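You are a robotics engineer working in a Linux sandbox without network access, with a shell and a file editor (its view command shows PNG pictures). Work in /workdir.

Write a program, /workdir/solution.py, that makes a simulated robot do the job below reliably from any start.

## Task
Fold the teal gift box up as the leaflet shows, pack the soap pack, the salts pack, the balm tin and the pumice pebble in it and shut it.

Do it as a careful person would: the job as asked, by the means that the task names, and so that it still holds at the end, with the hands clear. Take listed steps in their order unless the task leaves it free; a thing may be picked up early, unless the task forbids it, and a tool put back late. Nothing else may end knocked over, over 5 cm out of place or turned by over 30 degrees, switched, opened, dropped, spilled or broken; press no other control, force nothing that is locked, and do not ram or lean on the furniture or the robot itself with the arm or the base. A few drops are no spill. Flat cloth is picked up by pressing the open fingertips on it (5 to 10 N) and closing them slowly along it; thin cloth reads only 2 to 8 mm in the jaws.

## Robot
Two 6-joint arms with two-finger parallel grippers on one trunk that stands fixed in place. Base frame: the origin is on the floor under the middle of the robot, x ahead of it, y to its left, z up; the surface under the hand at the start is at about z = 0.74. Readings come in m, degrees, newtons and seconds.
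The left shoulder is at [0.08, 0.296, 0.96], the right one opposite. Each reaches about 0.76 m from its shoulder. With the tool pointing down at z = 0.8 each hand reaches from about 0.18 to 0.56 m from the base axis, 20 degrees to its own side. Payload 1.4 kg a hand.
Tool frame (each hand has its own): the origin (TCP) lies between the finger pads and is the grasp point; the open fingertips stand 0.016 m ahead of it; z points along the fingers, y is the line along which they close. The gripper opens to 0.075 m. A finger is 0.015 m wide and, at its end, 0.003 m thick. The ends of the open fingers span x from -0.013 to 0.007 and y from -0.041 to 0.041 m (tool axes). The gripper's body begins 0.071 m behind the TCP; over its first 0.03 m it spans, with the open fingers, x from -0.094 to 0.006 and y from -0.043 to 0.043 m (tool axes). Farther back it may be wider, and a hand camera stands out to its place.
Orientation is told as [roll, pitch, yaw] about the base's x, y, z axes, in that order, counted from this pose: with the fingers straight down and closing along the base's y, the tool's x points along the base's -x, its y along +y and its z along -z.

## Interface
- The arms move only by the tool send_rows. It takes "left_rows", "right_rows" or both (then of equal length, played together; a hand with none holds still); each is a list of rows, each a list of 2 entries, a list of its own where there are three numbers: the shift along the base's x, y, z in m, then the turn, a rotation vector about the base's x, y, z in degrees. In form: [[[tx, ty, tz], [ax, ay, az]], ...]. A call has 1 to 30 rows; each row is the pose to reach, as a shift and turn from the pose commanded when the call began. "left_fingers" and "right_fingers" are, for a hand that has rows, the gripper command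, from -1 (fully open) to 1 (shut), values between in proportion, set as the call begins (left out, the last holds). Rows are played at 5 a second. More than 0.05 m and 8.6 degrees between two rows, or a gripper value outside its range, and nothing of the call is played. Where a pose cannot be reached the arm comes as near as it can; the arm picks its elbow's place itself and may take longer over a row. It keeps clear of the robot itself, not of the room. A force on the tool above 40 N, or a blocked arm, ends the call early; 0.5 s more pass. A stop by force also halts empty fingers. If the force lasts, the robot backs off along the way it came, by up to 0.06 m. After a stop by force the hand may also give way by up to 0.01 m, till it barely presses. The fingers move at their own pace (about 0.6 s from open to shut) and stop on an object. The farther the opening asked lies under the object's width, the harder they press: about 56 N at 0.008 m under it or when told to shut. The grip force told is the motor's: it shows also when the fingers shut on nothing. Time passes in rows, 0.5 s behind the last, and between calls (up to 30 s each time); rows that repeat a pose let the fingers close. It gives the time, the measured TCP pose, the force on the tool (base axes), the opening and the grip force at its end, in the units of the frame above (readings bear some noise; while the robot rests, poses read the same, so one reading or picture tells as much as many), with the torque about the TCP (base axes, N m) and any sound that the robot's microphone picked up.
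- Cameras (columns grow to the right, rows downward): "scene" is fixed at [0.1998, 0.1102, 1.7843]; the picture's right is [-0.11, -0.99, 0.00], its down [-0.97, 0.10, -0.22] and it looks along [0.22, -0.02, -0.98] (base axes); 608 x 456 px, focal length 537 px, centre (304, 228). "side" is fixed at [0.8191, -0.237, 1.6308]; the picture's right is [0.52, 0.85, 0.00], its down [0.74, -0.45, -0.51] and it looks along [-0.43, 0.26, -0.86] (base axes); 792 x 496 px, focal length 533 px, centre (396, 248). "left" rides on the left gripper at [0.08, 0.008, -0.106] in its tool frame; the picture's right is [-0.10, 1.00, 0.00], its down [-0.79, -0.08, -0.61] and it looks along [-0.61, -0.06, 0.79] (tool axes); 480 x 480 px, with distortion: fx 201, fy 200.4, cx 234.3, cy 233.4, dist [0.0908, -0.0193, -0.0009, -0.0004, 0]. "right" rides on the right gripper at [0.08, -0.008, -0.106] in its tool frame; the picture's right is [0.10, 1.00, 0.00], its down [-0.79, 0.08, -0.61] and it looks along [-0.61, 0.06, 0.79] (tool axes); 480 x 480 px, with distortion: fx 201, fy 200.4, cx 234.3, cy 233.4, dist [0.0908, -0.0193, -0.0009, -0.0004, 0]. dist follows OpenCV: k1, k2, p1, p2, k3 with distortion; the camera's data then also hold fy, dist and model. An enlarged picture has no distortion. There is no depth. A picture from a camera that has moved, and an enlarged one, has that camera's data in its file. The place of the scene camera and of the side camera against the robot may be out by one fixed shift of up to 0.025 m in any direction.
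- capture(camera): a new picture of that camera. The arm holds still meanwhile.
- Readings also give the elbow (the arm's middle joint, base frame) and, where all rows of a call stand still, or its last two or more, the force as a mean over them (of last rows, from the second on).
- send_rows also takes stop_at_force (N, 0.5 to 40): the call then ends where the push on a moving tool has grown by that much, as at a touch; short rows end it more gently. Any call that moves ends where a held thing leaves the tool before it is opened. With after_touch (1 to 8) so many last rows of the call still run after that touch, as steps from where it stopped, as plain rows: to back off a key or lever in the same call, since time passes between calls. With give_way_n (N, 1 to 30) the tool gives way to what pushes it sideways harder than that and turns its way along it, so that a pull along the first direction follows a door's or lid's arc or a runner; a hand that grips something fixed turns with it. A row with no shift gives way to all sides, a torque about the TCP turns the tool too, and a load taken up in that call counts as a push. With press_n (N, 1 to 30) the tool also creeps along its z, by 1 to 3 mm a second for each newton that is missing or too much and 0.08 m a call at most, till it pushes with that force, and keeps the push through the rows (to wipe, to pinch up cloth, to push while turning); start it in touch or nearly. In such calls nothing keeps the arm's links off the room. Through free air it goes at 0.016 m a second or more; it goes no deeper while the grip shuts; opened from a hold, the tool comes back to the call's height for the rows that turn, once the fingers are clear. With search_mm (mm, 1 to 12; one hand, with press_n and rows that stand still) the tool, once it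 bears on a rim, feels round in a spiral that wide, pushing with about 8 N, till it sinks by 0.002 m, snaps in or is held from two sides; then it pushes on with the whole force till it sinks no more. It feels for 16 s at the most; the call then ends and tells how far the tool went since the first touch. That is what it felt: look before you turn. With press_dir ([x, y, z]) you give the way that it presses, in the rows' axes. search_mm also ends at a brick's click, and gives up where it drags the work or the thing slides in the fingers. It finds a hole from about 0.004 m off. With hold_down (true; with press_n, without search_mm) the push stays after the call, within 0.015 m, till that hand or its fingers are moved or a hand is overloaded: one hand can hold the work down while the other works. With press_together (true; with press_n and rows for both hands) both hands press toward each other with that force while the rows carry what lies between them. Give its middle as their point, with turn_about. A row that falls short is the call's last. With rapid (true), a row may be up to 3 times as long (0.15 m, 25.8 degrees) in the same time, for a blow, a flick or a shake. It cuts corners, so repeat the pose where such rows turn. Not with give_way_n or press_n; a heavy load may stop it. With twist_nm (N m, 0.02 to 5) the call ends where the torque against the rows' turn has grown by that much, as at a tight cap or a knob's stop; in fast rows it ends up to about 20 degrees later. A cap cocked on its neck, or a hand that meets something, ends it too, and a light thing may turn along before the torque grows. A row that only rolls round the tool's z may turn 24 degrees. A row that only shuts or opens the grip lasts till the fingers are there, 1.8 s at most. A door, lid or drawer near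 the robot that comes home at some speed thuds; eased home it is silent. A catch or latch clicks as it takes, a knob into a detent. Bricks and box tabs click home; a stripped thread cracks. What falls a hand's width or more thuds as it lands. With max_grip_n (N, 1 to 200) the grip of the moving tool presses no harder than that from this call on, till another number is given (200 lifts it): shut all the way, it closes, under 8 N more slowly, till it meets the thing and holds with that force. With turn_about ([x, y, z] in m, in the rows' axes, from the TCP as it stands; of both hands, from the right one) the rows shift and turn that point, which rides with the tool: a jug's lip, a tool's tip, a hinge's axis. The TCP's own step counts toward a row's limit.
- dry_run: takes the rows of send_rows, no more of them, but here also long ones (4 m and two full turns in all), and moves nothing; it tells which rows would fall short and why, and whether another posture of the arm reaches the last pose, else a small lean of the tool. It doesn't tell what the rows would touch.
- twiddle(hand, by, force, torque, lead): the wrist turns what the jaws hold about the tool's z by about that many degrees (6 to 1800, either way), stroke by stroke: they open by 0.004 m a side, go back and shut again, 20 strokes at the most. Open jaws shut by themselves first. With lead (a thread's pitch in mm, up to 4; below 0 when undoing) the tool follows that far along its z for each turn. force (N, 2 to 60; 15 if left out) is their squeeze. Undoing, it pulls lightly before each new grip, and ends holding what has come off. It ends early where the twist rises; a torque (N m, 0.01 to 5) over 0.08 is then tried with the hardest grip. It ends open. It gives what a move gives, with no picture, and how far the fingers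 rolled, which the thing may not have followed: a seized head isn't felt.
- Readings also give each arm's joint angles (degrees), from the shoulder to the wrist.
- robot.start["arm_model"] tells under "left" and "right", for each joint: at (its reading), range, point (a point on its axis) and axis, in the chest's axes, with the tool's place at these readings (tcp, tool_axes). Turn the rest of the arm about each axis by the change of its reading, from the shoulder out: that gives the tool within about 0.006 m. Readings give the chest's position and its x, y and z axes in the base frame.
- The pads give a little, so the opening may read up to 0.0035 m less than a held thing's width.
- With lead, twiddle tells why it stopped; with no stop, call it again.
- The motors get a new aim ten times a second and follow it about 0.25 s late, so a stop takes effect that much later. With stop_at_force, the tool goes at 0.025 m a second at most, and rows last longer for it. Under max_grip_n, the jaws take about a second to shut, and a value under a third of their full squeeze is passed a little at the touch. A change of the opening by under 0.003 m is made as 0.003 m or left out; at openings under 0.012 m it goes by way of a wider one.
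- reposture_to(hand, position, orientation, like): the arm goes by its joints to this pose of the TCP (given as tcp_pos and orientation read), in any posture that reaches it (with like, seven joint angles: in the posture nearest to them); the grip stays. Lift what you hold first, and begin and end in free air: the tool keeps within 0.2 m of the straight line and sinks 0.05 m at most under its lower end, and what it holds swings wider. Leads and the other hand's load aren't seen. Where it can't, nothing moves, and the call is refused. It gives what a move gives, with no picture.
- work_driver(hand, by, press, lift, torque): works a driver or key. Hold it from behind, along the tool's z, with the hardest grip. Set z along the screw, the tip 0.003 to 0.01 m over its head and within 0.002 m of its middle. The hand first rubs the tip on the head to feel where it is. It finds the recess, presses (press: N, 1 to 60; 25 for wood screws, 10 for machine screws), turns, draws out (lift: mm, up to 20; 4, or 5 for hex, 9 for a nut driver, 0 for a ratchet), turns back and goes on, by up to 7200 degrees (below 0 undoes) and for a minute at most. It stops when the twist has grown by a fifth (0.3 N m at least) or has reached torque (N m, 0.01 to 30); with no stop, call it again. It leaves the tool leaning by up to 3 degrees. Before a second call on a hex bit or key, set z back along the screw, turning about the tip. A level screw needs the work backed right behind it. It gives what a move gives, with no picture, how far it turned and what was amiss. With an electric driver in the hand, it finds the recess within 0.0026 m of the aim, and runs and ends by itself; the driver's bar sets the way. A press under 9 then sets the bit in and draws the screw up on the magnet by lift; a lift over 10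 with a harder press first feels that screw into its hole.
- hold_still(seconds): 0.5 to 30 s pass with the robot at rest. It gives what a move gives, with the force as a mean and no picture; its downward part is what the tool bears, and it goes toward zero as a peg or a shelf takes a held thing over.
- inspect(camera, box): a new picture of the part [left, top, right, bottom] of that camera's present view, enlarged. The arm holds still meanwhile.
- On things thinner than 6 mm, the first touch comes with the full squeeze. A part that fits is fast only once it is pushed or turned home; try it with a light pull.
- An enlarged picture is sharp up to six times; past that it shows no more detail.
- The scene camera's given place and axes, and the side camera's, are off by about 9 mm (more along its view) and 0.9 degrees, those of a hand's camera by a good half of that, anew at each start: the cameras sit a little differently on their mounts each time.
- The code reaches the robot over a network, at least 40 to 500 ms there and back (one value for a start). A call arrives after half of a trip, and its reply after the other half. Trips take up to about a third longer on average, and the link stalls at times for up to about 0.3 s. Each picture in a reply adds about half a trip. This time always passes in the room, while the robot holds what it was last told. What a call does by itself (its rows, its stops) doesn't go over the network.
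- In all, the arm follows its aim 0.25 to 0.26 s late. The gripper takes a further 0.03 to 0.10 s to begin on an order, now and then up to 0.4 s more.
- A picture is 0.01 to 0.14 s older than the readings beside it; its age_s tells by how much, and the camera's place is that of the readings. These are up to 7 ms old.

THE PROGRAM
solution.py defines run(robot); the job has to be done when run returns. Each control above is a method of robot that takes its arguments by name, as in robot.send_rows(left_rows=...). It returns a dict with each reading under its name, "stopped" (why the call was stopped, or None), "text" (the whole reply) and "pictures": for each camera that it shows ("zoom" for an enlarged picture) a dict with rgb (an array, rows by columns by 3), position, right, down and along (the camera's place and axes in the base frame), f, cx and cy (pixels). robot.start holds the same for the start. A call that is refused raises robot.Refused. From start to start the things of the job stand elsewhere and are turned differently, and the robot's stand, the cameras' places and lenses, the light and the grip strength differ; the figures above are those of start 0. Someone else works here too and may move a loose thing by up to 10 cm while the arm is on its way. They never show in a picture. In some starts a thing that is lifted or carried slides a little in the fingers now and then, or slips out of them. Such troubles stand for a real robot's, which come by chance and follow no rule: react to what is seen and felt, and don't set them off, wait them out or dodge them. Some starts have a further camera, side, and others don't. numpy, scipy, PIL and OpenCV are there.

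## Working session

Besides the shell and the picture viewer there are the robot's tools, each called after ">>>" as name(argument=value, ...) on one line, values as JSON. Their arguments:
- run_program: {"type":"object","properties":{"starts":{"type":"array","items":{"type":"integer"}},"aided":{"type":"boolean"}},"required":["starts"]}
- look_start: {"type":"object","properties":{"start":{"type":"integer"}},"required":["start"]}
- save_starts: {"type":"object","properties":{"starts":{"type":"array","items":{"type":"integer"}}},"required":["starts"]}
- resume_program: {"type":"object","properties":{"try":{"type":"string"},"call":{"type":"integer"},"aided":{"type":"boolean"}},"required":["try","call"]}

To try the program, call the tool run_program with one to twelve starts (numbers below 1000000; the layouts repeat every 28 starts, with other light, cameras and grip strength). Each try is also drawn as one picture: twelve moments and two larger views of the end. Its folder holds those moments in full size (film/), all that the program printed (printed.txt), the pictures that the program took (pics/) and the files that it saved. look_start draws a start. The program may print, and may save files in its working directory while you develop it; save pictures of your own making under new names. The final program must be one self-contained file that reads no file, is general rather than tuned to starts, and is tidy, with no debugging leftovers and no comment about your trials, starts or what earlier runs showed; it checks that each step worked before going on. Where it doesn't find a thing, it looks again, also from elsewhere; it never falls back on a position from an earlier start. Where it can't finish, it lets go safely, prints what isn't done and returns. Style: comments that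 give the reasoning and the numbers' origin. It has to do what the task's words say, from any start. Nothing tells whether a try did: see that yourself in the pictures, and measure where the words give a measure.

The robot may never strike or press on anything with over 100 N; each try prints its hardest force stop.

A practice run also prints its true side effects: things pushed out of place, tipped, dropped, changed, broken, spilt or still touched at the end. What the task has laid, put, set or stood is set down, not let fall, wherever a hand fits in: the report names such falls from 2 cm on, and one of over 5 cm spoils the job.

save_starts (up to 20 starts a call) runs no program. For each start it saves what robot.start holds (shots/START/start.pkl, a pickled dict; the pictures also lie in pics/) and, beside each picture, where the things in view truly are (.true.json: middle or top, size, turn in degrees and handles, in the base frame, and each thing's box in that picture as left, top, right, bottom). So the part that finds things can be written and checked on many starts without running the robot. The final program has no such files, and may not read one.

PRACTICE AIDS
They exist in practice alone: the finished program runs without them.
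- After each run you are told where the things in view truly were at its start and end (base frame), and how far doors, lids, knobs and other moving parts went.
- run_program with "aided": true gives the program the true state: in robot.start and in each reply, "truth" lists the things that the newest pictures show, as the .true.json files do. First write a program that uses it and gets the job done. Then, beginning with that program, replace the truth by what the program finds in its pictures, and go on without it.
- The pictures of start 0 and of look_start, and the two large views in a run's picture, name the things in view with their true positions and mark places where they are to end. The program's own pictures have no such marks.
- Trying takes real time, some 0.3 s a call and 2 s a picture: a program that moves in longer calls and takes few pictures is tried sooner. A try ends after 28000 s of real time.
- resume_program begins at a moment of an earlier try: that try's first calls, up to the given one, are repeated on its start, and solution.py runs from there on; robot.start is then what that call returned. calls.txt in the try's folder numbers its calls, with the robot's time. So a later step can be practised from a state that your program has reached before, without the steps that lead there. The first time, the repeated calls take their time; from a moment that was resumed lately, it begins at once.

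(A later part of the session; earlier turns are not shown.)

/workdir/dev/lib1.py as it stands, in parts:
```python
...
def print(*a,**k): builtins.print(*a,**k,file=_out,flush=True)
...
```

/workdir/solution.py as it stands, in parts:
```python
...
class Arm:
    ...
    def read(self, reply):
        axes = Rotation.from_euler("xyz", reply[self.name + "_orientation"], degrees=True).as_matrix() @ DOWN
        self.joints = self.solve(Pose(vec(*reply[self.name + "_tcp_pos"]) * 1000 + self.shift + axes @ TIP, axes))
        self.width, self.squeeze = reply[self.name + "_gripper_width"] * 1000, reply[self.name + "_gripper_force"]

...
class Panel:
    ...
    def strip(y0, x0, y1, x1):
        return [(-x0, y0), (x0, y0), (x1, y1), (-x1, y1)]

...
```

```bash
cd /workdir && ls && cat b.sh && cat ff.sh && cat s.sh && wc -l src/*.py dev/*.py
```

```text
__pycache__
b.sh
b1.sh
bak
dev
ds.pkl
f.sh
ff.sh
geo.py
last.sh
mont.py
o.sh
p.sh
pics
q.sh
r.sh
runs
s.sh
shots
solution.py
src
start0
summ.py
cd /workdir; cat src/p[0-9].py dev/dbg.py dev/${M:-main}.py > solution.py; echo "LAST=\"${L:-z}\"" >> solution.py
if [ -n "$1" ]; then echo "STATE='$(base64 -w0 runs/$1/mark_$2.pkl)'" >> solution.py; grep "MARK $2 " runs/$1/out.txt; fi
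python3 -m py_compile solution.py
cd /workdir; export OPENBLAS_NUM_THREADS=1; (python3 dev/f.py $(seq 0 ${1:-1} 13) > /tmp/f1 2>&1 & python3 dev/f.py $(seq 14 ${1:-1} 27) > /tmp/f2 2>&1; wait); cat /tmp/f1 /tmp/f2 | tr -s ' ' | tr -d "'" | cut -c1-170 > /tmp/f; grep -E '^[0-9]+ ' /tmp/f; grep -vE '^[0-9]+ ' /tmp/f | sed 's/slack.*//' | sort | uniq -c | sort -rn | head -20
# short summary of the last batch
cd /workdir/runs; n=${1:-$(ls | sort -V | tail -1 | cut -c1-3)}; for d in ${n}_*; do echo "== $d: $(grep MARK $d/out.txt | awk '{printf "%s%s/%s ",$2,$3,$4}')"; grep -E 'GIVEUP|SETBACK|NO wing|wider|NOT shut|Error|LOST|STUCK|NO grasp|looked|rolled|>>' $d/out.txt | grep -v lost | sed -E "s, [a-zA-Z]+\?/[-0-9]+,,g" | tr -s ' ' | cut -c1-130 | tail -${2:-14}; done
   308 src/p1.py
   568 src/p2.py
  1217 src/p3.py
    11 dev/a1.py
     7 dev/a2.py
    16 dev/a3.py
    32 dev/a4.py
    19 dev/a5.py
    11 dev/a6.py
    11 dev/a7.py
    20 dev/a8.py
    23 dev/a9.py
    22 dev/body.py
    24 dev/c1.py
    24 dev/c2.py
    25 dev/c3.py
    17 dev/c4.py
    15 dev/c5.py
    70 dev/dbg.py
    12 dev/dl.py
    42 dev/ds.py
    23 dev/e1.py
    16 dev/e2.py
    20 dev/e3.py
    33 dev/e4.py
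    27 dev/e5.py
    22 dev/e6.py
    17 dev/e7.py
    11 dev/e8.py
     5 dev/e9.py
    45 dev/f.py
    13 dev/fb.py
    35 dev/flat.py
    18 dev/fr.py
    10 dev/fr2.py
    13 dev/fr3.py
    14 dev/fs.py
     8 dev/ft.py
    10 dev/g1.py
    16 dev/g2.py
    10 dev/g3.py
    11 dev/i1.py
    18 dev/i2.py
    22 dev/i3.py
     9 dev/i4.py
    35 dev/kin.py
    12 dev/l1.py
    16 dev/l2.py
    60 dev/lib0.py
   101 dev/lib1.py
    31 dev/lib2.py
    23 dev/m1.py
    10 dev/m2.py
    16 dev/m3.py
    15 dev/m4.py
    16 dev/m5.py
    21 dev/m6.py
     3 dev/m7.py
     4 dev/m8.py
    14 dev/main.py
     5 dev/o.py
    11 dev/off.py
    20 dev/r1.py
    18 dev/r2.py
    13 dev/r3.py
     9 dev/r4.py
     7 dev/rep.py
    60 dev/s1.py
    42 dev/s2.py
    12 dev/st.py
    16 dev/st2.py
    16 dev/strokes.py
    10 dev/t1.py
    20 dev/t2.py
    10 dev/t3.py
    40 dev/things.py
     5 dev/tr.py
    27 dev/v1.py
    18 dev/v2.py
    12 dev/w1.py
    20 dev/w2.py
    13 dev/w3.py
  3701 total
```

```bash
cd /workdir && time ./ff.sh 3 2>&1 | tail -30
```

```text
0 ok 202 [420. 85. -6.] T762 front wall[420 85 -6] R[420 85 -6]
3 ok 220.0 [406. 50. -6.] T788 far side[406 50 0] front wall[406 50 -6] R[406 50 -6]
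6 ok 270 [420. 85. -6.] T783 far side[406 85 0] front wall[420 85 -6] R[420 85 -6]
9 ok 294.0 [434. 50. -6.] T830 near side[406 50 -13] far side[406 50 0] front wall[406 50 -6] R[406 50 -6] near wing[434 50 -6]
12 ok 305.0 [420. 50. 0.] T816 near side[420 15 -13] far side[392 50 -6] front wall[406 50 -6] R[406 50 -6] near wing[420 50 0]
14 ok 267 [406. 50. -6.] T803 near side[406 -20 -6] far side[392 -20 0] front wall[406 50 -6] R[406 50 -6]
17 ok 270.0 [406. 85. -6.] T761 far side[406 85 -6] R[406 85 -6]
20 ok 299.0 [462. 50. -13.] T806 far side[406 50 0] front wall[406 50 -6] R[406 50 -6] near wing[462 50 -13]
23 ok 255.0 [406. 50. -6.] T810 near side[406 50 -13] far side[406 50 0] front wall[406 50 -6] R[406 50 -6]
26 ok 266.0 [406. 50. -6.] T793 near side[406 50 -6] far side[406 50 0] front wall[406 50 -6] R[406 50 -6]
      4  !! [fold_wing:929, flatten:647] 
      2  !! [fold_wing:929, flatten:652] 
      2  !! [fold_wing:929, flatten:651] 
      2  !! [fold_flap:615, seize:585, pry:556, hover:547, approach:317, travel:251] 
      1  !! [pack_all:1179, pack:1135, bring:1113] 
real	1m53.637s
user	3m24.339s
sys	0m0.198s
```

```bash
cd /workdir && cat dev/dbg.py dev/main.py; grep -n '#D' src/*.py | cut -c1-200
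```

```text
VERBOSE=False
np.set_printoptions(precision=1,suppress=True,linewidth=200)
def truebox(r):
    T={t['name']:t for t in r.get('truth') or []}; b=T.get('teal gift box')
    an={k[14:].replace('left','far').replace('right','near').replace('lid wing','wing'):t['now'] for k,t in T.items() if 'now' in t}
    return (vec(b['centre'][0]*1000,b['centre'][1]*1000,b['yaw']%360-180) if b else None),an
def overlay(v,box):
    im=v.rgb.astype('u1').copy(); im[v.free==0]=im[v.free==0]*[1,.8,.8]+[0,0,30]
    for p in v.edges(box)[2]: cv2.circle(im,tuple(p.round().astype(int).tolist()),1,(255,0,0),-1)
    return im[...,::-1]
import sys,builtins,pickle,base64,traceback,os
G={'out':None,'n':0,'last':None,'an':{},'tb':None,'T':{}}
def log(*a):
    if G['out'] is None: G['out']=open('out.txt','w')
    builtins.print(*a,file=G['out'],flush=True)
AB={n:''.join(w[0] for w in n.split()) for n in CREASES}; AB['far wing']='fW'; AB['near wing']='nW'
def angs(box=None):
    box=box or G['job'].box
    return ' '.join('%s%s/%.0f'%(AB[n],'%.0f'%G['an'][n] if n in G['an'] else '?',box[n]) for n in CREASES if (abs(G['an'].get(n,0))>2 or abs(box[n])>3) and G.setdefault('pr',{}).get(n)!=(k:=(round(G["an"].get(n,0)/(1 if n in("wall top","inner wall") else 3)),round(box[n]/3))) and not G['pr'].update({n:k}))
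def note(s,on=True):
    if on and G['last']: log(G['n'],s,angs())
def tip(f,tag):
    a=f.arm; P=a.pose; b=f.box; y=P.R[:,1]@b.axes; y*=np.sign(y@f.out); I=b.from_base(P.p)-y*a.width/2-f.crease-[0,0,1.5]
    note('%s w%.0f g%.0f t%.0f I(%.0f %.0f)%s'%(tag,a.width,G['last'][a.name+'_gripper_force'],np.degrees(np.arcsin(y[2])),I@f.out,I[2],' B%s'%berr() if tag=='free' else ''))
def where(a,tag):
    b=G['job'].box; note('%s %s p%s e%s w%.1f g%.0f F%s B%s'%(tag,a.name[0],b.from_base(a.pose.p).round().astype(int),((a.pose.p-a.goal.p)@b.axes).round().astype(int),a.width,G['last'][a.name+'_gripper_force'],(vec(*G['last'][a.name+'_contact_force'])@b.axes).round().astype(int),None if G['tb'] is None else (G['tb']-b.numbers[:3]).round().astype(int)))
def keep(vs,job): cv2.imwrite('v%03d.jpg'%G['n'],np.hstack([cv2.resize(o:=overlay(v,job.box),(o.shape[1]*480//o.shape[0],480),interpolation=cv2.INTER_AREA) for v in vs]))
def berr(): return None if G['tb'] is None else (G['tb']-G['job'].box.numbers[:3]).round().astype(int)
def seen(f): note('things '+' '.join('%s%s'%(n[:2],(np.r_[t.place[:2]-vec(*G['T'][n]['centre'][:2])*1000,(t.yaw-G['T'][n]['yaw']+90)%180-90] if n in G['T'] else np.r_[t.place[:2],t.yaw]).round().astype(int)) for n,t in f.items()))
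def snap(p=(0,0,25),size=400,cam=None):
    cams=G['cams']; cam=cam or ('side' if 'side' in cams else 'scene'); c=cams[cam]; d=G['job'].box.to_base(vec(*p))/1000-c['position']; z=d@c['along']
    u=d@c['right']/z*c['f']+c['cx']; v=d@c['down']/z*c['f']+c['cy']; k=size/2000/z*c['f']
    try: cv2.imwrite('s%03d.jpg'%G['n'],G['spy'].inspect(camera=cam,box=[int(b) for b in (max(0,u-k),max(0,v-k*.7),min(2*c['cx'],u+k),min(2*c['cy'],v+k*.7))])['pictures']['zoom']['rgb'][...,::-1])
    except Exception as e: log('snap',e)
def track_log(tracks):
    with open('track.txt','a') as f:
        for a in tracks: builtins.print([x.name for x in traceback.extract_stack() if x.name not in('go','move','play','track_log')][-1],G['n'],a.side,abs(a.load).sum(),*np.r_[a.aim,a.command-a.aim,a.joints-a.aim,a.sense].round(2),file=f)
class Spy:
    def __init__(s,r): s._r=r; s.start=r.start; s.Refused=r.Refused
    def __getattr__(s,k):
        if k.startswith('_'): raise AttributeError(k)
        def g(**kw):
            G['n']+=1; r=getattr(s._r,k)(**kw)
            if r.get('truth'):
                tb,an=truebox(r); G['an']=an; G['tb']=tb; G['T'].update({t['name']:t for t in r['truth']})
            if k=='send_rows':
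                G['last']=r
                for l in r['text'].split('\n'):
                    if not l.startswith(('left_','right_','chest','clock','truth','stops so')) and 'joints allow' not in l: log('  >>',G['n'],l.replace('(the readings are from after the stop)','').replace('; the commanded pose is now the measured one','').replace('approached as far as the arm can','').replace('the force on the tool passed its limit at','').replace('stopped in ','').replace(' hand)',')').replace('the held thing left the tool','lost').replace('the arm would meet','').replace('the arm was ','')[:110])
            return r
        return g
def mark(name):
    j=G['job']; S=j.sight
    d=dict(n=G['n'],cams=G['cams'],state=S.state,cov=S.cov,mounts=S.mounts,tm=S.told_mounts,bent=S.bent,arms=[{k:v for k,v in a.__dict__.items() if k not in('offset','shift','pin')} for a in j.arms],job={k:v for k,v in j.__dict__.items() if k not in('motion','left','right','arms','sight','box')},last={k:v for k,v in G['last'].items() if k not in('truth','text','pictures')})
    d['job']['things']={n:tuple(t) for n,t in j.things.items()}
    pickle.dump(d,open(f'mark_{name}.pkl','wb')); log('MARK',name,G['n'],'T%.0f'%G['last']['clock'],j.box.numbers[:3].round())
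def restore(d,spy):
    spy.start=dict(d['last'],pictures={k:dict(c,rgb=np.zeros(c['shape'],'u1')) for k,c in d['cams'].items()}); j=G['job']=Job(spy); S=j.sight
    S.state[:]=d['state']; S.cov=d['cov']; S.mounts=d['mounts']; S.told_mounts=d.get('tm'); S.bent=d.get('bent',set()); j.__dict__.update(d['job']); G.update(n=d['n'],cams=d['cams'],last=d['last'])
    j.things={n:Sighting(*t) for n,t in j.things.items()}
    for a,x in zip(j.arms,d['arms']): a.__dict__.update(x)
    return j
def run(robot):
    spy=G['spy']=Spy(robot)
    if 'STATE' in globals(): j=restore(pickle.loads(base64.b64decode(STATE)),spy)
    else:
        j=G['job']=Job(spy); G['last']=robot.start; G['cams']={n:dict({k:v for k,v in c.items() if k!='rgb'},shape=c['rgb'].shape) for n,c in robot.start['pictures'].items()}
    try: main(j)
    except Exception: log(traceback.format_exc()[-500:] if sys.exc_info()[0]!=GiveUp else 'GIVEUP %s'%sys.exc_info()[1])
def fine(): log('    fine',*('%s%.1f'%(AB[n],G['an'].get(n,-1)) for n in('front wall','wall top','inner wall','far side','near side','far front ear','near front ear')))
MARKS='0 a b c cz d dz e f g h i j k l m'.split()
def main(j):
    fails=0
    for k,(w,f,*a) in zip(MARKS,j.steps()):
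        while getattr(j,'done','')<k<=LAST:
            try:
                f(*a); j.done=k
                if k not in('0','cz','dz'): mark(k)
            except Exception as e:
                fails+=1
                if fails>3 or OFFLINE: raise
                log('SETBACK',G['n'],w,e if isinstance(e,GiveUp) else traceback.format_exc()[-400:])
                with contextlib.suppress(GiveUp): j.stand_clear()
LAST='z'; OFFLINE=False
src/p1.py:305:        track_log(tracks)  #D
src/p2.py:432:        self.matched = matched  #D
src/p2.py:465:        self.matched = max(parts)  #D
src/p3.py:203:            where(arm, "weak %d" % squeeze)  #D
src/p3.py:244:        note("route %s %.0f" % (arm.name, best[0]), best[0] < 10)  #D
src/p3.py:301:        keep(views, self)  #D
src/p3.py:303:            note("LOST %.2f" % self.sight.matched)  #D
src/p3.py:309:                keep(views, self)  #D
src/p3.py:338:        seen(self.things); note(" ".join("%s:%.0f" % (n[:2], self.margin(n, t)) for n, t in self.things.items()))  #D
src/p3.py:360:        note("edge %s B%s" % (self.edge, berr()))  #D
src/p3.py:428:            note("carried %s to %s B%s" % (self.box.numbers[:3], np.round(place), berr()))  #D
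src/p3.py:513:        tip(flap, "pinch %.1f slid %.0f" % (first, slid))  #D
src/p3.py:538:            tip(flap, "rock")  #D
src/p3.py:555:        note("flap %s %s c%s f%s lean %d %d..%d" % (flap.name, flap.arm.name, flap.crease[:2], flap.facing[:2], flap.lean, flap.dip, flap.last))  #D
src/p3.py:592:            tip(flap, "up")  #D
src/p3.py:594:                tip(flap, "grasp")  #D
src/p3.py:596:            tip(flap, "NO grasp")  #D
src/p3.py:606:        note("free B%s" % berr())  #D
src/p3.py:621:            tip(flap, "over")  #D
src/p3.py:649:            tip(flap, "flat")  #D
src/p3.py:655:            note("flattened B%s" % berr())  #D
src/p3.py:680:        note("hold %s %s z%s x%s %.0f" % (arm.name, spot[:2], axes[:, 2], axes[:, 0], room), room < 5 or VERBOSE)  #D
src/p3.py:713:            note("ear %s %s %s top %.0f" % (name, arm.name, grip, top))  #D
src/p3.py:714:            G["top"] = top  #D
src/p3.py:730:            where(arm, "grip")  #D
src/p3.py:735:                where(arm, "over")  #D
src/p3.py:742:            note("ear B%s" % berr())  #D
src/p3.py:773:        where(arm, "front up")  #D
src/p3.py:786:        where(arm, "rest")  #D
src/p3.py:795:        where(arm, "B2")  #D
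src/p3.py:801:        where(arm, "D")  #D
src/p3.py:810:            where(arm, "press %d" % newtons)  #D
src/p3.py:823:        where(helper, "stop")  #D
src/p3.py:840:                where(helper, "wider")  #D
src/p3.py:863:            note("rolled B%s" % berr())  #D
src/p3.py:887:        where(self.right, "lifted")  #D
src/p3.py:897:        note("twist %s" % [round(self.room(arm, pose, wide, obstacles, others)) for pose in work])  #D
src/p3.py:907:            where(arm, "scoop")  #D
src/p3.py:912:            where(arm, "NO wing")  #D
src/p3.py:916:        where(arm, "wing held")  #D
src/p3.py:918:        where(arm, "twisted")  #D
src/p3.py:923:        note("after twist B%s" % berr())  #D
src/p3.py:946:        where(helper, "pinched")  #D
src/p3.py:951:        where(arm, "under")  #D
src/p3.py:953:        where(arm, "up")  #D
src/p3.py:955:        where(arm, "broken")  #D
src/p3.py:966:        where(self.left, "horn")  #D
src/p3.py:979:        where(self.right, "straight")  #D
src/p3.py:986:        where(arm, "ajar")  #D
src/p3.py:991:            where(arm, "flap %d" % press)  #D
src/p3.py:996:        where(helper, "STUCK"); snap((0, 50, 50), 300)  #D
src/p3.py:1014:                where(arm, "home")  #D
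src/p3.py:1018:            where(arm, "end"); snap((0, 0, 50), 400); log(G["an"])  #D
src/p3.py:1020:                note("shut %.2f" % self.sight.matched)  #D
src/p3.py:1022:            note("NOT shut %.2f" % self.sight.matched)  #D
src/p3.py:1073:        note("pick %s lean %d skew %.0f rock %d" % (arm.name, lean, (yaw - thing.yaw + 90) % 180 - 90, rock))  #D
src/p3.py:1080:        keep([view], self); seen({name: near[0]} if near else {})  #D
src/p3.py:1095:        where(arm, "took")  #D
src/p3.py:1115:        where(arm, "brought")  #D
src/p3.py:1119:            where(arm, "put")  #D
src/p3.py:1153:        note("looked around"); seen(self.things)  #D
src/p3.py:1177:                note("pack %s %.0f" % (name, merits[name]))  #D
```

```bash
cd /workdir && cat src/p1.py
```

```text
"""Fold the teal gift box, pack the four things in it and shut it.

Units are mm, degrees and newtons (torques in N m); they are changed only where the robot is spoken to.
The box frame lies on the table under the middle of the box's floor: X points to the side that is farther
from the robot, Y to the front wall, Z up.
"""
import contextlib
import itertools
from collections import namedtuple

import cv2
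import numpy as np
from scipy.optimize import least_squares
from scipy.spatial.transform import Rotation

TABLE = 740.0
CARD = 3.0  # thickness of the blank
OPEN = 75.0  # widest opening of the jaws
TIP = np.array([0, 0, 16.0])  # poses here are those of the fingertips, which stand this far ahead of the TCP
EX, EY, EZ = np.eye(3)
DOWN = np.diag([-1.0, 1, -1])  # tool axes at roll = pitch = yaw = 0


class GiveUp(Exception):
    """The job can't be carried on."""


# ---------------------------------------------------------------------------------------------- geometry

def vec(*values):
    return np.array(values, float)


def sin(angle):
    return np.sin(np.radians(angle))


def cos(angle):
    return np.cos(np.radians(angle))


def atan2(y, x):
    return np.degrees(np.arctan2(y, x))


def norm(v):
    return np.linalg.norm(v, axis=-1)


def unit(v):
    return v / (norm(v)[..., None] + 1e-12)


def cross(a, b):
    return a[..., [1, 2, 0]] * b[..., [2, 0, 1]] - a[..., [2, 0, 1]] * b[..., [1, 2, 0]]


def heading(angle):
    return vec(cos(angle), sin(angle), 0)


def turn(rotvec):
    return cv2.Rodrigues(np.radians(rotvec))[0]


def turn_of(matrix):
    return Rotation.from_matrix(matrix).as_rotvec(degrees=True)


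def tool_axes(z, x):
    """Orientation with the fingers along z and the camera's side towards x."""
    z = unit(z)
    x = unit(x - z * (z @ x))
    return np.column_stack([x, cross(z, x), z])


# A waypoint: fingertips, tool axes, force and torque to exert, and speed as a part of the longest row.
Pose = namedtuple("Pose", "p R load pace", defaults=(np.zeros(6), 0.7))


# -------------------------------------------------------------------------------------------------- arms

def ball_row(a, b, radii, count):
    return np.column_stack([np.linspace(a, b, count), np.linspace(*np.broadcast_to(radii, 2), count)])


def gap(a, b):
    """Least distance between two sets of balls (rows of x, y, z, radius)."""
    return (norm(a[:, None, :3] - b[None, :, :3]) - a[:, None, 3] - b[None, :, 3]).min()


# The hand as balls in tool axes, measured in pictures of it: motor, camera stalk, camera and slide rail.
PALM = np.vstack([ball_row([-44, 0, -190], [-44, 0, -115], 33, 4), ball_row([-20, 0, -140], [65, 0, -135], 8, 6),
                  [[86, 0, -133, 25]]] + [ball_row([x, -34, -92], [x, 34, -92], 13, 4) for x in (-6, -44, -82)])
# A finger is a triangular plate with a flat pad at y = 0; its edge on the camera's side is straight.
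FINGER = np.vstack([ball_row([2, 1, -3], [1, 4, -26], (3, 5), 5), ball_row([-4, 1, -3], [-19, 4, -26], (3, 5), 5),
                    ball_row([-1, 6, -34], [-8, 15, -70], (7, 15), 4),
                    ball_row([-22, 6, -34], [-42, 15, -70], (7, 15), 4), [[-75, 15, -77, 13]]])
HAND_ABOVE_TIPS = np.vstack([PALM, FINGER, FINGER])[:, 2] < -50
# Middle and half size of the crossbar that carries the arms.
CROSSBAR, CROSSBAR_REACH = vec(0, 0, 855), vec(150, 420, 38)


def hand_balls(pose, width):
    finger = FINGER + [0, width / 2, 0, 0]
    balls = np.vstack([PALM, finger, finger * [1, -1, 1, 1]])
    balls[:, :3] = balls[:, :3] @ pose.R.T + pose.p
    return balls


class Arm:
    """Kinematics and state of one arm. Joints: swing, shoulder, elbow, wrist pitch, wrist lean, roll."""

    # Sizes and ranges from robot.start["arm_model"]. The elbow is kept from stretching fully, where the
    # robot's own solver could flip it.
    UPPER, FORE, LINK, CRANK = 264.0, 252.3, 74.0, 13.76
    WRIST = vec(-44, 0, -182.3)
    LOW, HIGH = vec(-145, -87, 20, -87, -80, -117), vec(145, 117, 174, 87, 80, 117)
    # The joints act as springs (N m per radian) and stick within a band of their aim (degrees).
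    STIFFNESS = vec(80, 80, 80, 10, 10, 10)
    STICKING = vec(0.42, 1.5, 0.8, 1.0, 0.85, 0.8)
    DROOP = vec(0, 0.2, 0.1, 0, 0, 0)
    # The robot keeps these balls round palm and camera off its body; dry_run tells where it begins to refuse.
    GUARD = np.array([[-41.0, 0, -75, 85], [85, 0, -127, 32]])

    def __init__(self, name, reply):
        self.name = name
        self.side = 1 if name == "left" else -1
        self.mount = vec(*reply["chest position"]) * 1000 + vec(60, 300 * self.side, 0)
        # True joint angles less the read ones, and what the arm's flexing adds; both kept up by the hand camera.
        self.offset, self.shift = np.zeros(6), np.zeros(3)
        self.pin = None  # the pose in which this arm holds the box down, if it does
        self.read(reply)
        self.restart()

    def read(self, reply):
        axes = Rotation.from_euler("xyz", reply[self.name + "_orientation"], degrees=True).as_matrix() @ DOWN
        self.joints = self.solve(Pose(vec(*reply[self.name + "_tcp_pos"]) * 1000 + self.shift + axes @ TIP, axes))
        self.width, self.squeeze = reply[self.name + "_gripper_width"] * 1000, reply[self.name + "_gripper_force"]

    def restart(self):
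        """Take the measured pose as the commanded one, as the robot does with both arms after a stop."""
        self.command = self.aim = self.joints
        self.sense = np.zeros(6)
        self.load = np.zeros(6)
        self.doubt = 1.0

    def trim(self, part=None):
        """At rest in free air, what the arm misses its aim by is an error in the reckoned command: all of it after
        a stop or a slow descent, and else in part, as the joints stick unevenly."""
        if self.slack(self.aim) > 3 and self.aim[2] > 35:  # not where the robot may have fallen short of the command
            miss, self.doubt = (self.joints - self.aim) * (part or self.doubt), max(self.doubt / 2, 0.3)
            self.command, self.aim = self.command + miss, self.aim + miss

    @property
    def base(self):
        return self.mount + self.shift

    @property
    def pose(self):
        return self.chain(self.joints + self.offset)[0]

    @property
    def goal(self):
        return self.chain(self.aim + self.offset)[0]._replace(load=self.load)

    def chain(self, q):
        """The tool's pose, and each joint's axis with a point on it."""
        out, across = heading(q[0]), heading(q[0] + 90)
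        points = [self.base, self.base + 20 * out]
        for length, pitch in ((self.UPPER, q[1]), (self.FORE, q[1] + q[2] - self.CRANK), (self.LINK, q[1:4].sum())):
            along = out * sin(pitch) + EZ * cos(pitch)
            points.append(points[-1] + length * along)
        x = cross(across, along)
        z = along * cos(q[4]) + across * sin(q[4])
        axes = tool_axes(z, x * cos(q[5]) + cross(z, x) * sin(q[5]))
        pose = Pose(points[-1] - axes @ self.WRIST, axes)
        return pose, np.array([EZ, across, across, across, -x, z]), np.array(points + points[-1:])

    def solve(self, pose):
        """Joint angles for a pose; out of reach, the elbow's angle falls below its range."""
        wrist = pose.p + pose.R @ self.WRIST - self.base
        swing = atan2(wrist[1], wrist[0])
        out, z = heading(swing), pose.R[:, 2]
        pitch = atan2(z @ out, z[2]) % 360
        u = vec(wrist @ out - 20, wrist[2]) - self.LINK * vec(sin(pitch), cos(pitch))
        c = (u @ u - self.UPPER ** 2 - self.FORE ** 2) / (2 * self.UPPER * self.FORE)
        bend = np.degrees(np.arccos(np.clip(c, -1, cos(4))))
        shoulder = atan2(*u) - atan2(self.FORE * sin(bend), self.UPPER + self.FORE * cos(bend))
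        x = out * cos(pitch) - EZ * sin(pitch)
        return vec(swing, shoulder, bend + self.CRANK, pitch - shoulder - bend - self.CRANK,
                   np.degrees(np.arcsin(z @ heading(swing + 90))), atan2(cross(x, pose.R[:, 0]) @ z, x @ pose.R[:, 0]))

    def slack(self, q):
        return min((q - self.LOW).min(), (self.HIGH - q).min())

    def balls(self, q, width):
        """Upper arm (the first five), forearm, wrist and hand."""
        pose, axes, points = self.chain(q)
        fore, back = turn(axes[1] * self.CRANK) @ unit(points[3] - points[2]), axes[4]
        return np.vstack([ball_row(points[1], points[2], 42, 5), ball_row(points[3] - 245 * fore, points[3], 37, 7),
                          ball_row(points[3] + 30 * back, points[4] + 40 * back, 32, 3),
                          [[*(points[4] + 70 * back), 38]], hand_balls(pose, width)])

    def present_balls(self):
        return self.balls(self.joints + self.offset, self.width)

    def clearance(self, q, width, obstacles=None):
        """Room left to the crossbar that carries the arms, and to some balls."""
        balls, pose = self.balls(q, width), self.chain(q)[0]
        guarded = np.vstack([balls[5:], np.column_stack([self.GUARD[:, :3] @ pose.R.T + pose.p, self.GUARD[:, 3]])])
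        outside = np.maximum(np.abs(guarded[:, :3] - self.shift - CROSSBAR) - CROSSBAR_REACH, 0)
        room = (norm(outside) - guarded[:, 3]).min()
        return room if obstacles is None else min(room, gap(balls, obstacles) - 5)

    def comfort(self, poses, width=OPEN, obstacles=None):
        """Degrees of joint travel or mm of room, whichever is less, to spare over some poses."""
        qs = [self.solve(pose) for pose in poses]
        spare = min(self.slack(q - self.offset) for q in qs)
        short = max((norm(self.chain(q)[0].p - pose.p) for q, pose in zip(qs, poses) if q[2] < self.LOW[2]), default=0)
        if spare < short:
            return spare - short
        return min(spare, *(self.clearance(q - self.offset + self.wound(q, pose.load), width, obstacles) - 10
                            for q, pose in zip(qs, poses)))

    def wound(self, q, load):
        """How far the joints' springs must be wound up for the tool to exert a load."""
        pose, axes, points = self.chain(q)
        return np.degrees((cross(axes, pose.p - points) @ load[:3] / 1000 + axes @ load[3:]) / self.STIFFNESS)

    def order(self, q, load):
        """The joint command that brings the true joints to q and makes the tool exert the load there."""
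        aim = q - self.offset
        self.sense = np.clip(self.sense + (aim - self.aim) / 0.2, -1, 1)  # friction turns over within 0.4 degrees
        self.aim, self.load = aim, load
        command = aim + self.STICKING * self.sense - self.DROOP + self.wound(q, load)
        return np.clip(command, self.LOW - [0, 0, 3, 0, 0, 0], self.HIGH)


class Motion:
    """Turns waypoints into rows."""

    ROW_MM, ROW_DEGREES = 46.0, 8.2  # a little under the limits of send_rows
    ROW_NEWTONS = 10.0

    def __init__(self, robot):
        self.robot = robot
        self.left, self.right = self.arms = [Arm(name, robot.start) for name in ("left", "right")]
        self.clicks = 0  # heard so far

    def other(self, arm):
        return self.right if arm is self.left else self.left

    def rows_between(self, a, b):
        return max(norm(b.p - a.p) / self.ROW_MM, norm(turn_of(b.R @ a.R.T)) / self.ROW_DEGREES,
                   norm(b.load - a.load) / self.ROW_NEWTONS)

    def move(self, paths, **options):
        """Straight lines through each arm's waypoints, the arms in step. False if the call was cut short."""
        last = {arm: arm.goal for arm in paths}
        tracks = {arm: [] for arm in paths}
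        for i in range(max(map(len, paths.values()))):
            goals = {arm: path[min(i, len(path) - 1)] for arm, path in paths.items()}
            count = int(max(self.rows_between(last[arm], b) / b.pace for arm, b in goals.items())) + 1
            for arm, b in goals.items():
                a = last[arm]
                swing = turn_of(b.R @ a.R.T)
                for part in np.arange(1, count + 1) / count:
                    q = arm.solve(Pose(a.p + (b.p - a.p) * part, turn(swing * part) @ a.R))
                    tracks[arm].append((q, a.load + (b.load - a.load) * part))
            last = goals
        return self.play(tracks, **options)

    def play(self, tracks, width=None, squeeze=200, wait=0):
        """Run through lists of (true joint angles, load). The jaws start for the width as the call begins."""
        commands = {arm: [arm.command] for arm in tracks}
        for i in range(max(map(len, tracks.values())) + wait):
            orders = {arm: arm.order(*track[min(i, len(track) - 1)]) for arm, track in tracks.items()}
            count = 1 + int(max(self.rows_between(arm.chain(commands[arm][-1])[0], arm.chain(q)[0])
                                for arm, q in orders.items()))
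            for arm, q in orders.items():
                commands[arm] += list(np.linspace(commands[arm][-1], q, count + 1)[1:])
        for first in range(1, max(map(len, commands.values())), 30):
            call = {}
            for arm, qs in commands.items():
                a = arm.chain(arm.command)[0]
                poses = [arm.chain(q)[0] for q in qs[first:first + 30]]
                call[arm.name + "_rows"] = [[((b.p - a.p - (b.R - a.R) @ TIP) / 1000).tolist(),
                                             turn_of(b.R @ a.R.T).tolist()] for b in poses]
                if width is not None and first == 1:
                    call[arm.name + "_fingers"] = float(np.clip(1 - 2 * width / OPEN, -1, 1))
                    call["max_grip_n"] = squeeze
            reply = self.robot.send_rows(**call)
            self.clicks += reply["text"].count("click")
            cut = False
            for arm in self.arms:
                arm.read(reply)
                if arm in tracks:
                    arm.command = commands[arm][first:first + 30][-1]
                if reply["stopped"] or arm.name + " hand out of reach" in reply["text"]:
                    arm.restart()
                    cut = True
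            if cut:
                return False
        track_log(tracks)  #D
        return True
```

```bash
cd /workdir && cat > final.sh <<'EOF'
# final build: src without the debug lines
cd /workdir; python3 - <<'PY'
parts=[''.join(l for l in open(f'src/p{i}.py') if not l.rstrip().endswith('#D')).strip('\n') for i in (1,2,3)]
open('solution.py','w').write('\n\n\n'.join(parts)+'\n')
PY
python3 -m py_compile solution.py && wc -l solution.py; awk 'length>120{print "long",NR}' solution.py
EOF
chmod +x final.sh; ./final.sh; python3 -m pyflakes solution.py 2>&1 | head; python3 -m pycodestyle --version 2>&1 | head -1
cat > dev/lint.py <<'EOF'
import ast,builtins,collections,symtable,re
src=open('/workdir/solution.py').read(); t=ast.parse(src)
top=symtable.symtable(src,'s','exec'); g={s.get_name() for s in top.get_symbols() if s.is_assigned() or s.is_imported() or s.is_namespace()}
def walk(tb):
    for s in tb.get_symbols():
        if s.is_global() and s.is_referenced() and s.get_name() not in g and not hasattr(builtins,s.get_name()): print('undefined',s.get_name(),tb.get_name(),tb.get_lineno())
    for c in tb.get_children(): walk(c)
walk(top)
loads=collections.Counter([n.id for n in ast.walk(t) if isinstance(n,ast.Name) and isinstance(n.ctx,ast.Load)]+[n.attr for n in ast.walk(t) if isinstance(n,ast.Attribute) and isinstance(n.ctx,ast.Load)])
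for n in g:
    if not loads[n]: print('unused global',n)
for n in ast.walk(t):
    if isinstance(n,ast.FunctionDef):
        if not loads[n.name] and not n.name.startswith('__'): print('unused def',n.name)
        l={x.id for x in ast.walk(n) if isinstance(x,ast.Name) and isinstance(x.ctx,ast.Load)}
        for x in ast.walk(n):
            if isinstance(x,ast.Name) and isinstance(x.ctx,ast.Store) and x.id not in l and x.id!='_': print('unused local',x.id,n.name,x.lineno)
            if isinstance(x,ast.arg) and x.arg not in l and x.arg!='self': print('unused arg',x.arg,n.name,x.lineno)
    if isinstance(n,ast.Attribute) and isinstance(n.ctx,ast.Store) and not loads[n.attr]: print('unused attr',n.attr,n.lineno)
    if isinstance(n,ast.ClassDef):
        for s in n.body:
            if isinstance(s,ast.Assign):
                for x in ast.walk(s):
                    if isinstance(x,ast.Name) and isinstance(x.ctx,ast.Store) and not loads[x.id]: print('unused const',x.id)
EOF
python3 dev/lint.py
```

```text
2032 solution.py
long 813
long 906
long 1122
long 1254
long 1319
long 1344
long 1355
long 1376
long 1476
long 1522
long 1558
long 1570
long 1664
long 1667
long 1737
long 1808
long 1884
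long 1889
long 1983
python3.13: No module named pyflakes
python3.13: No module named pycodestyle
unused global run
unused def run
unused local room hold 1535
```

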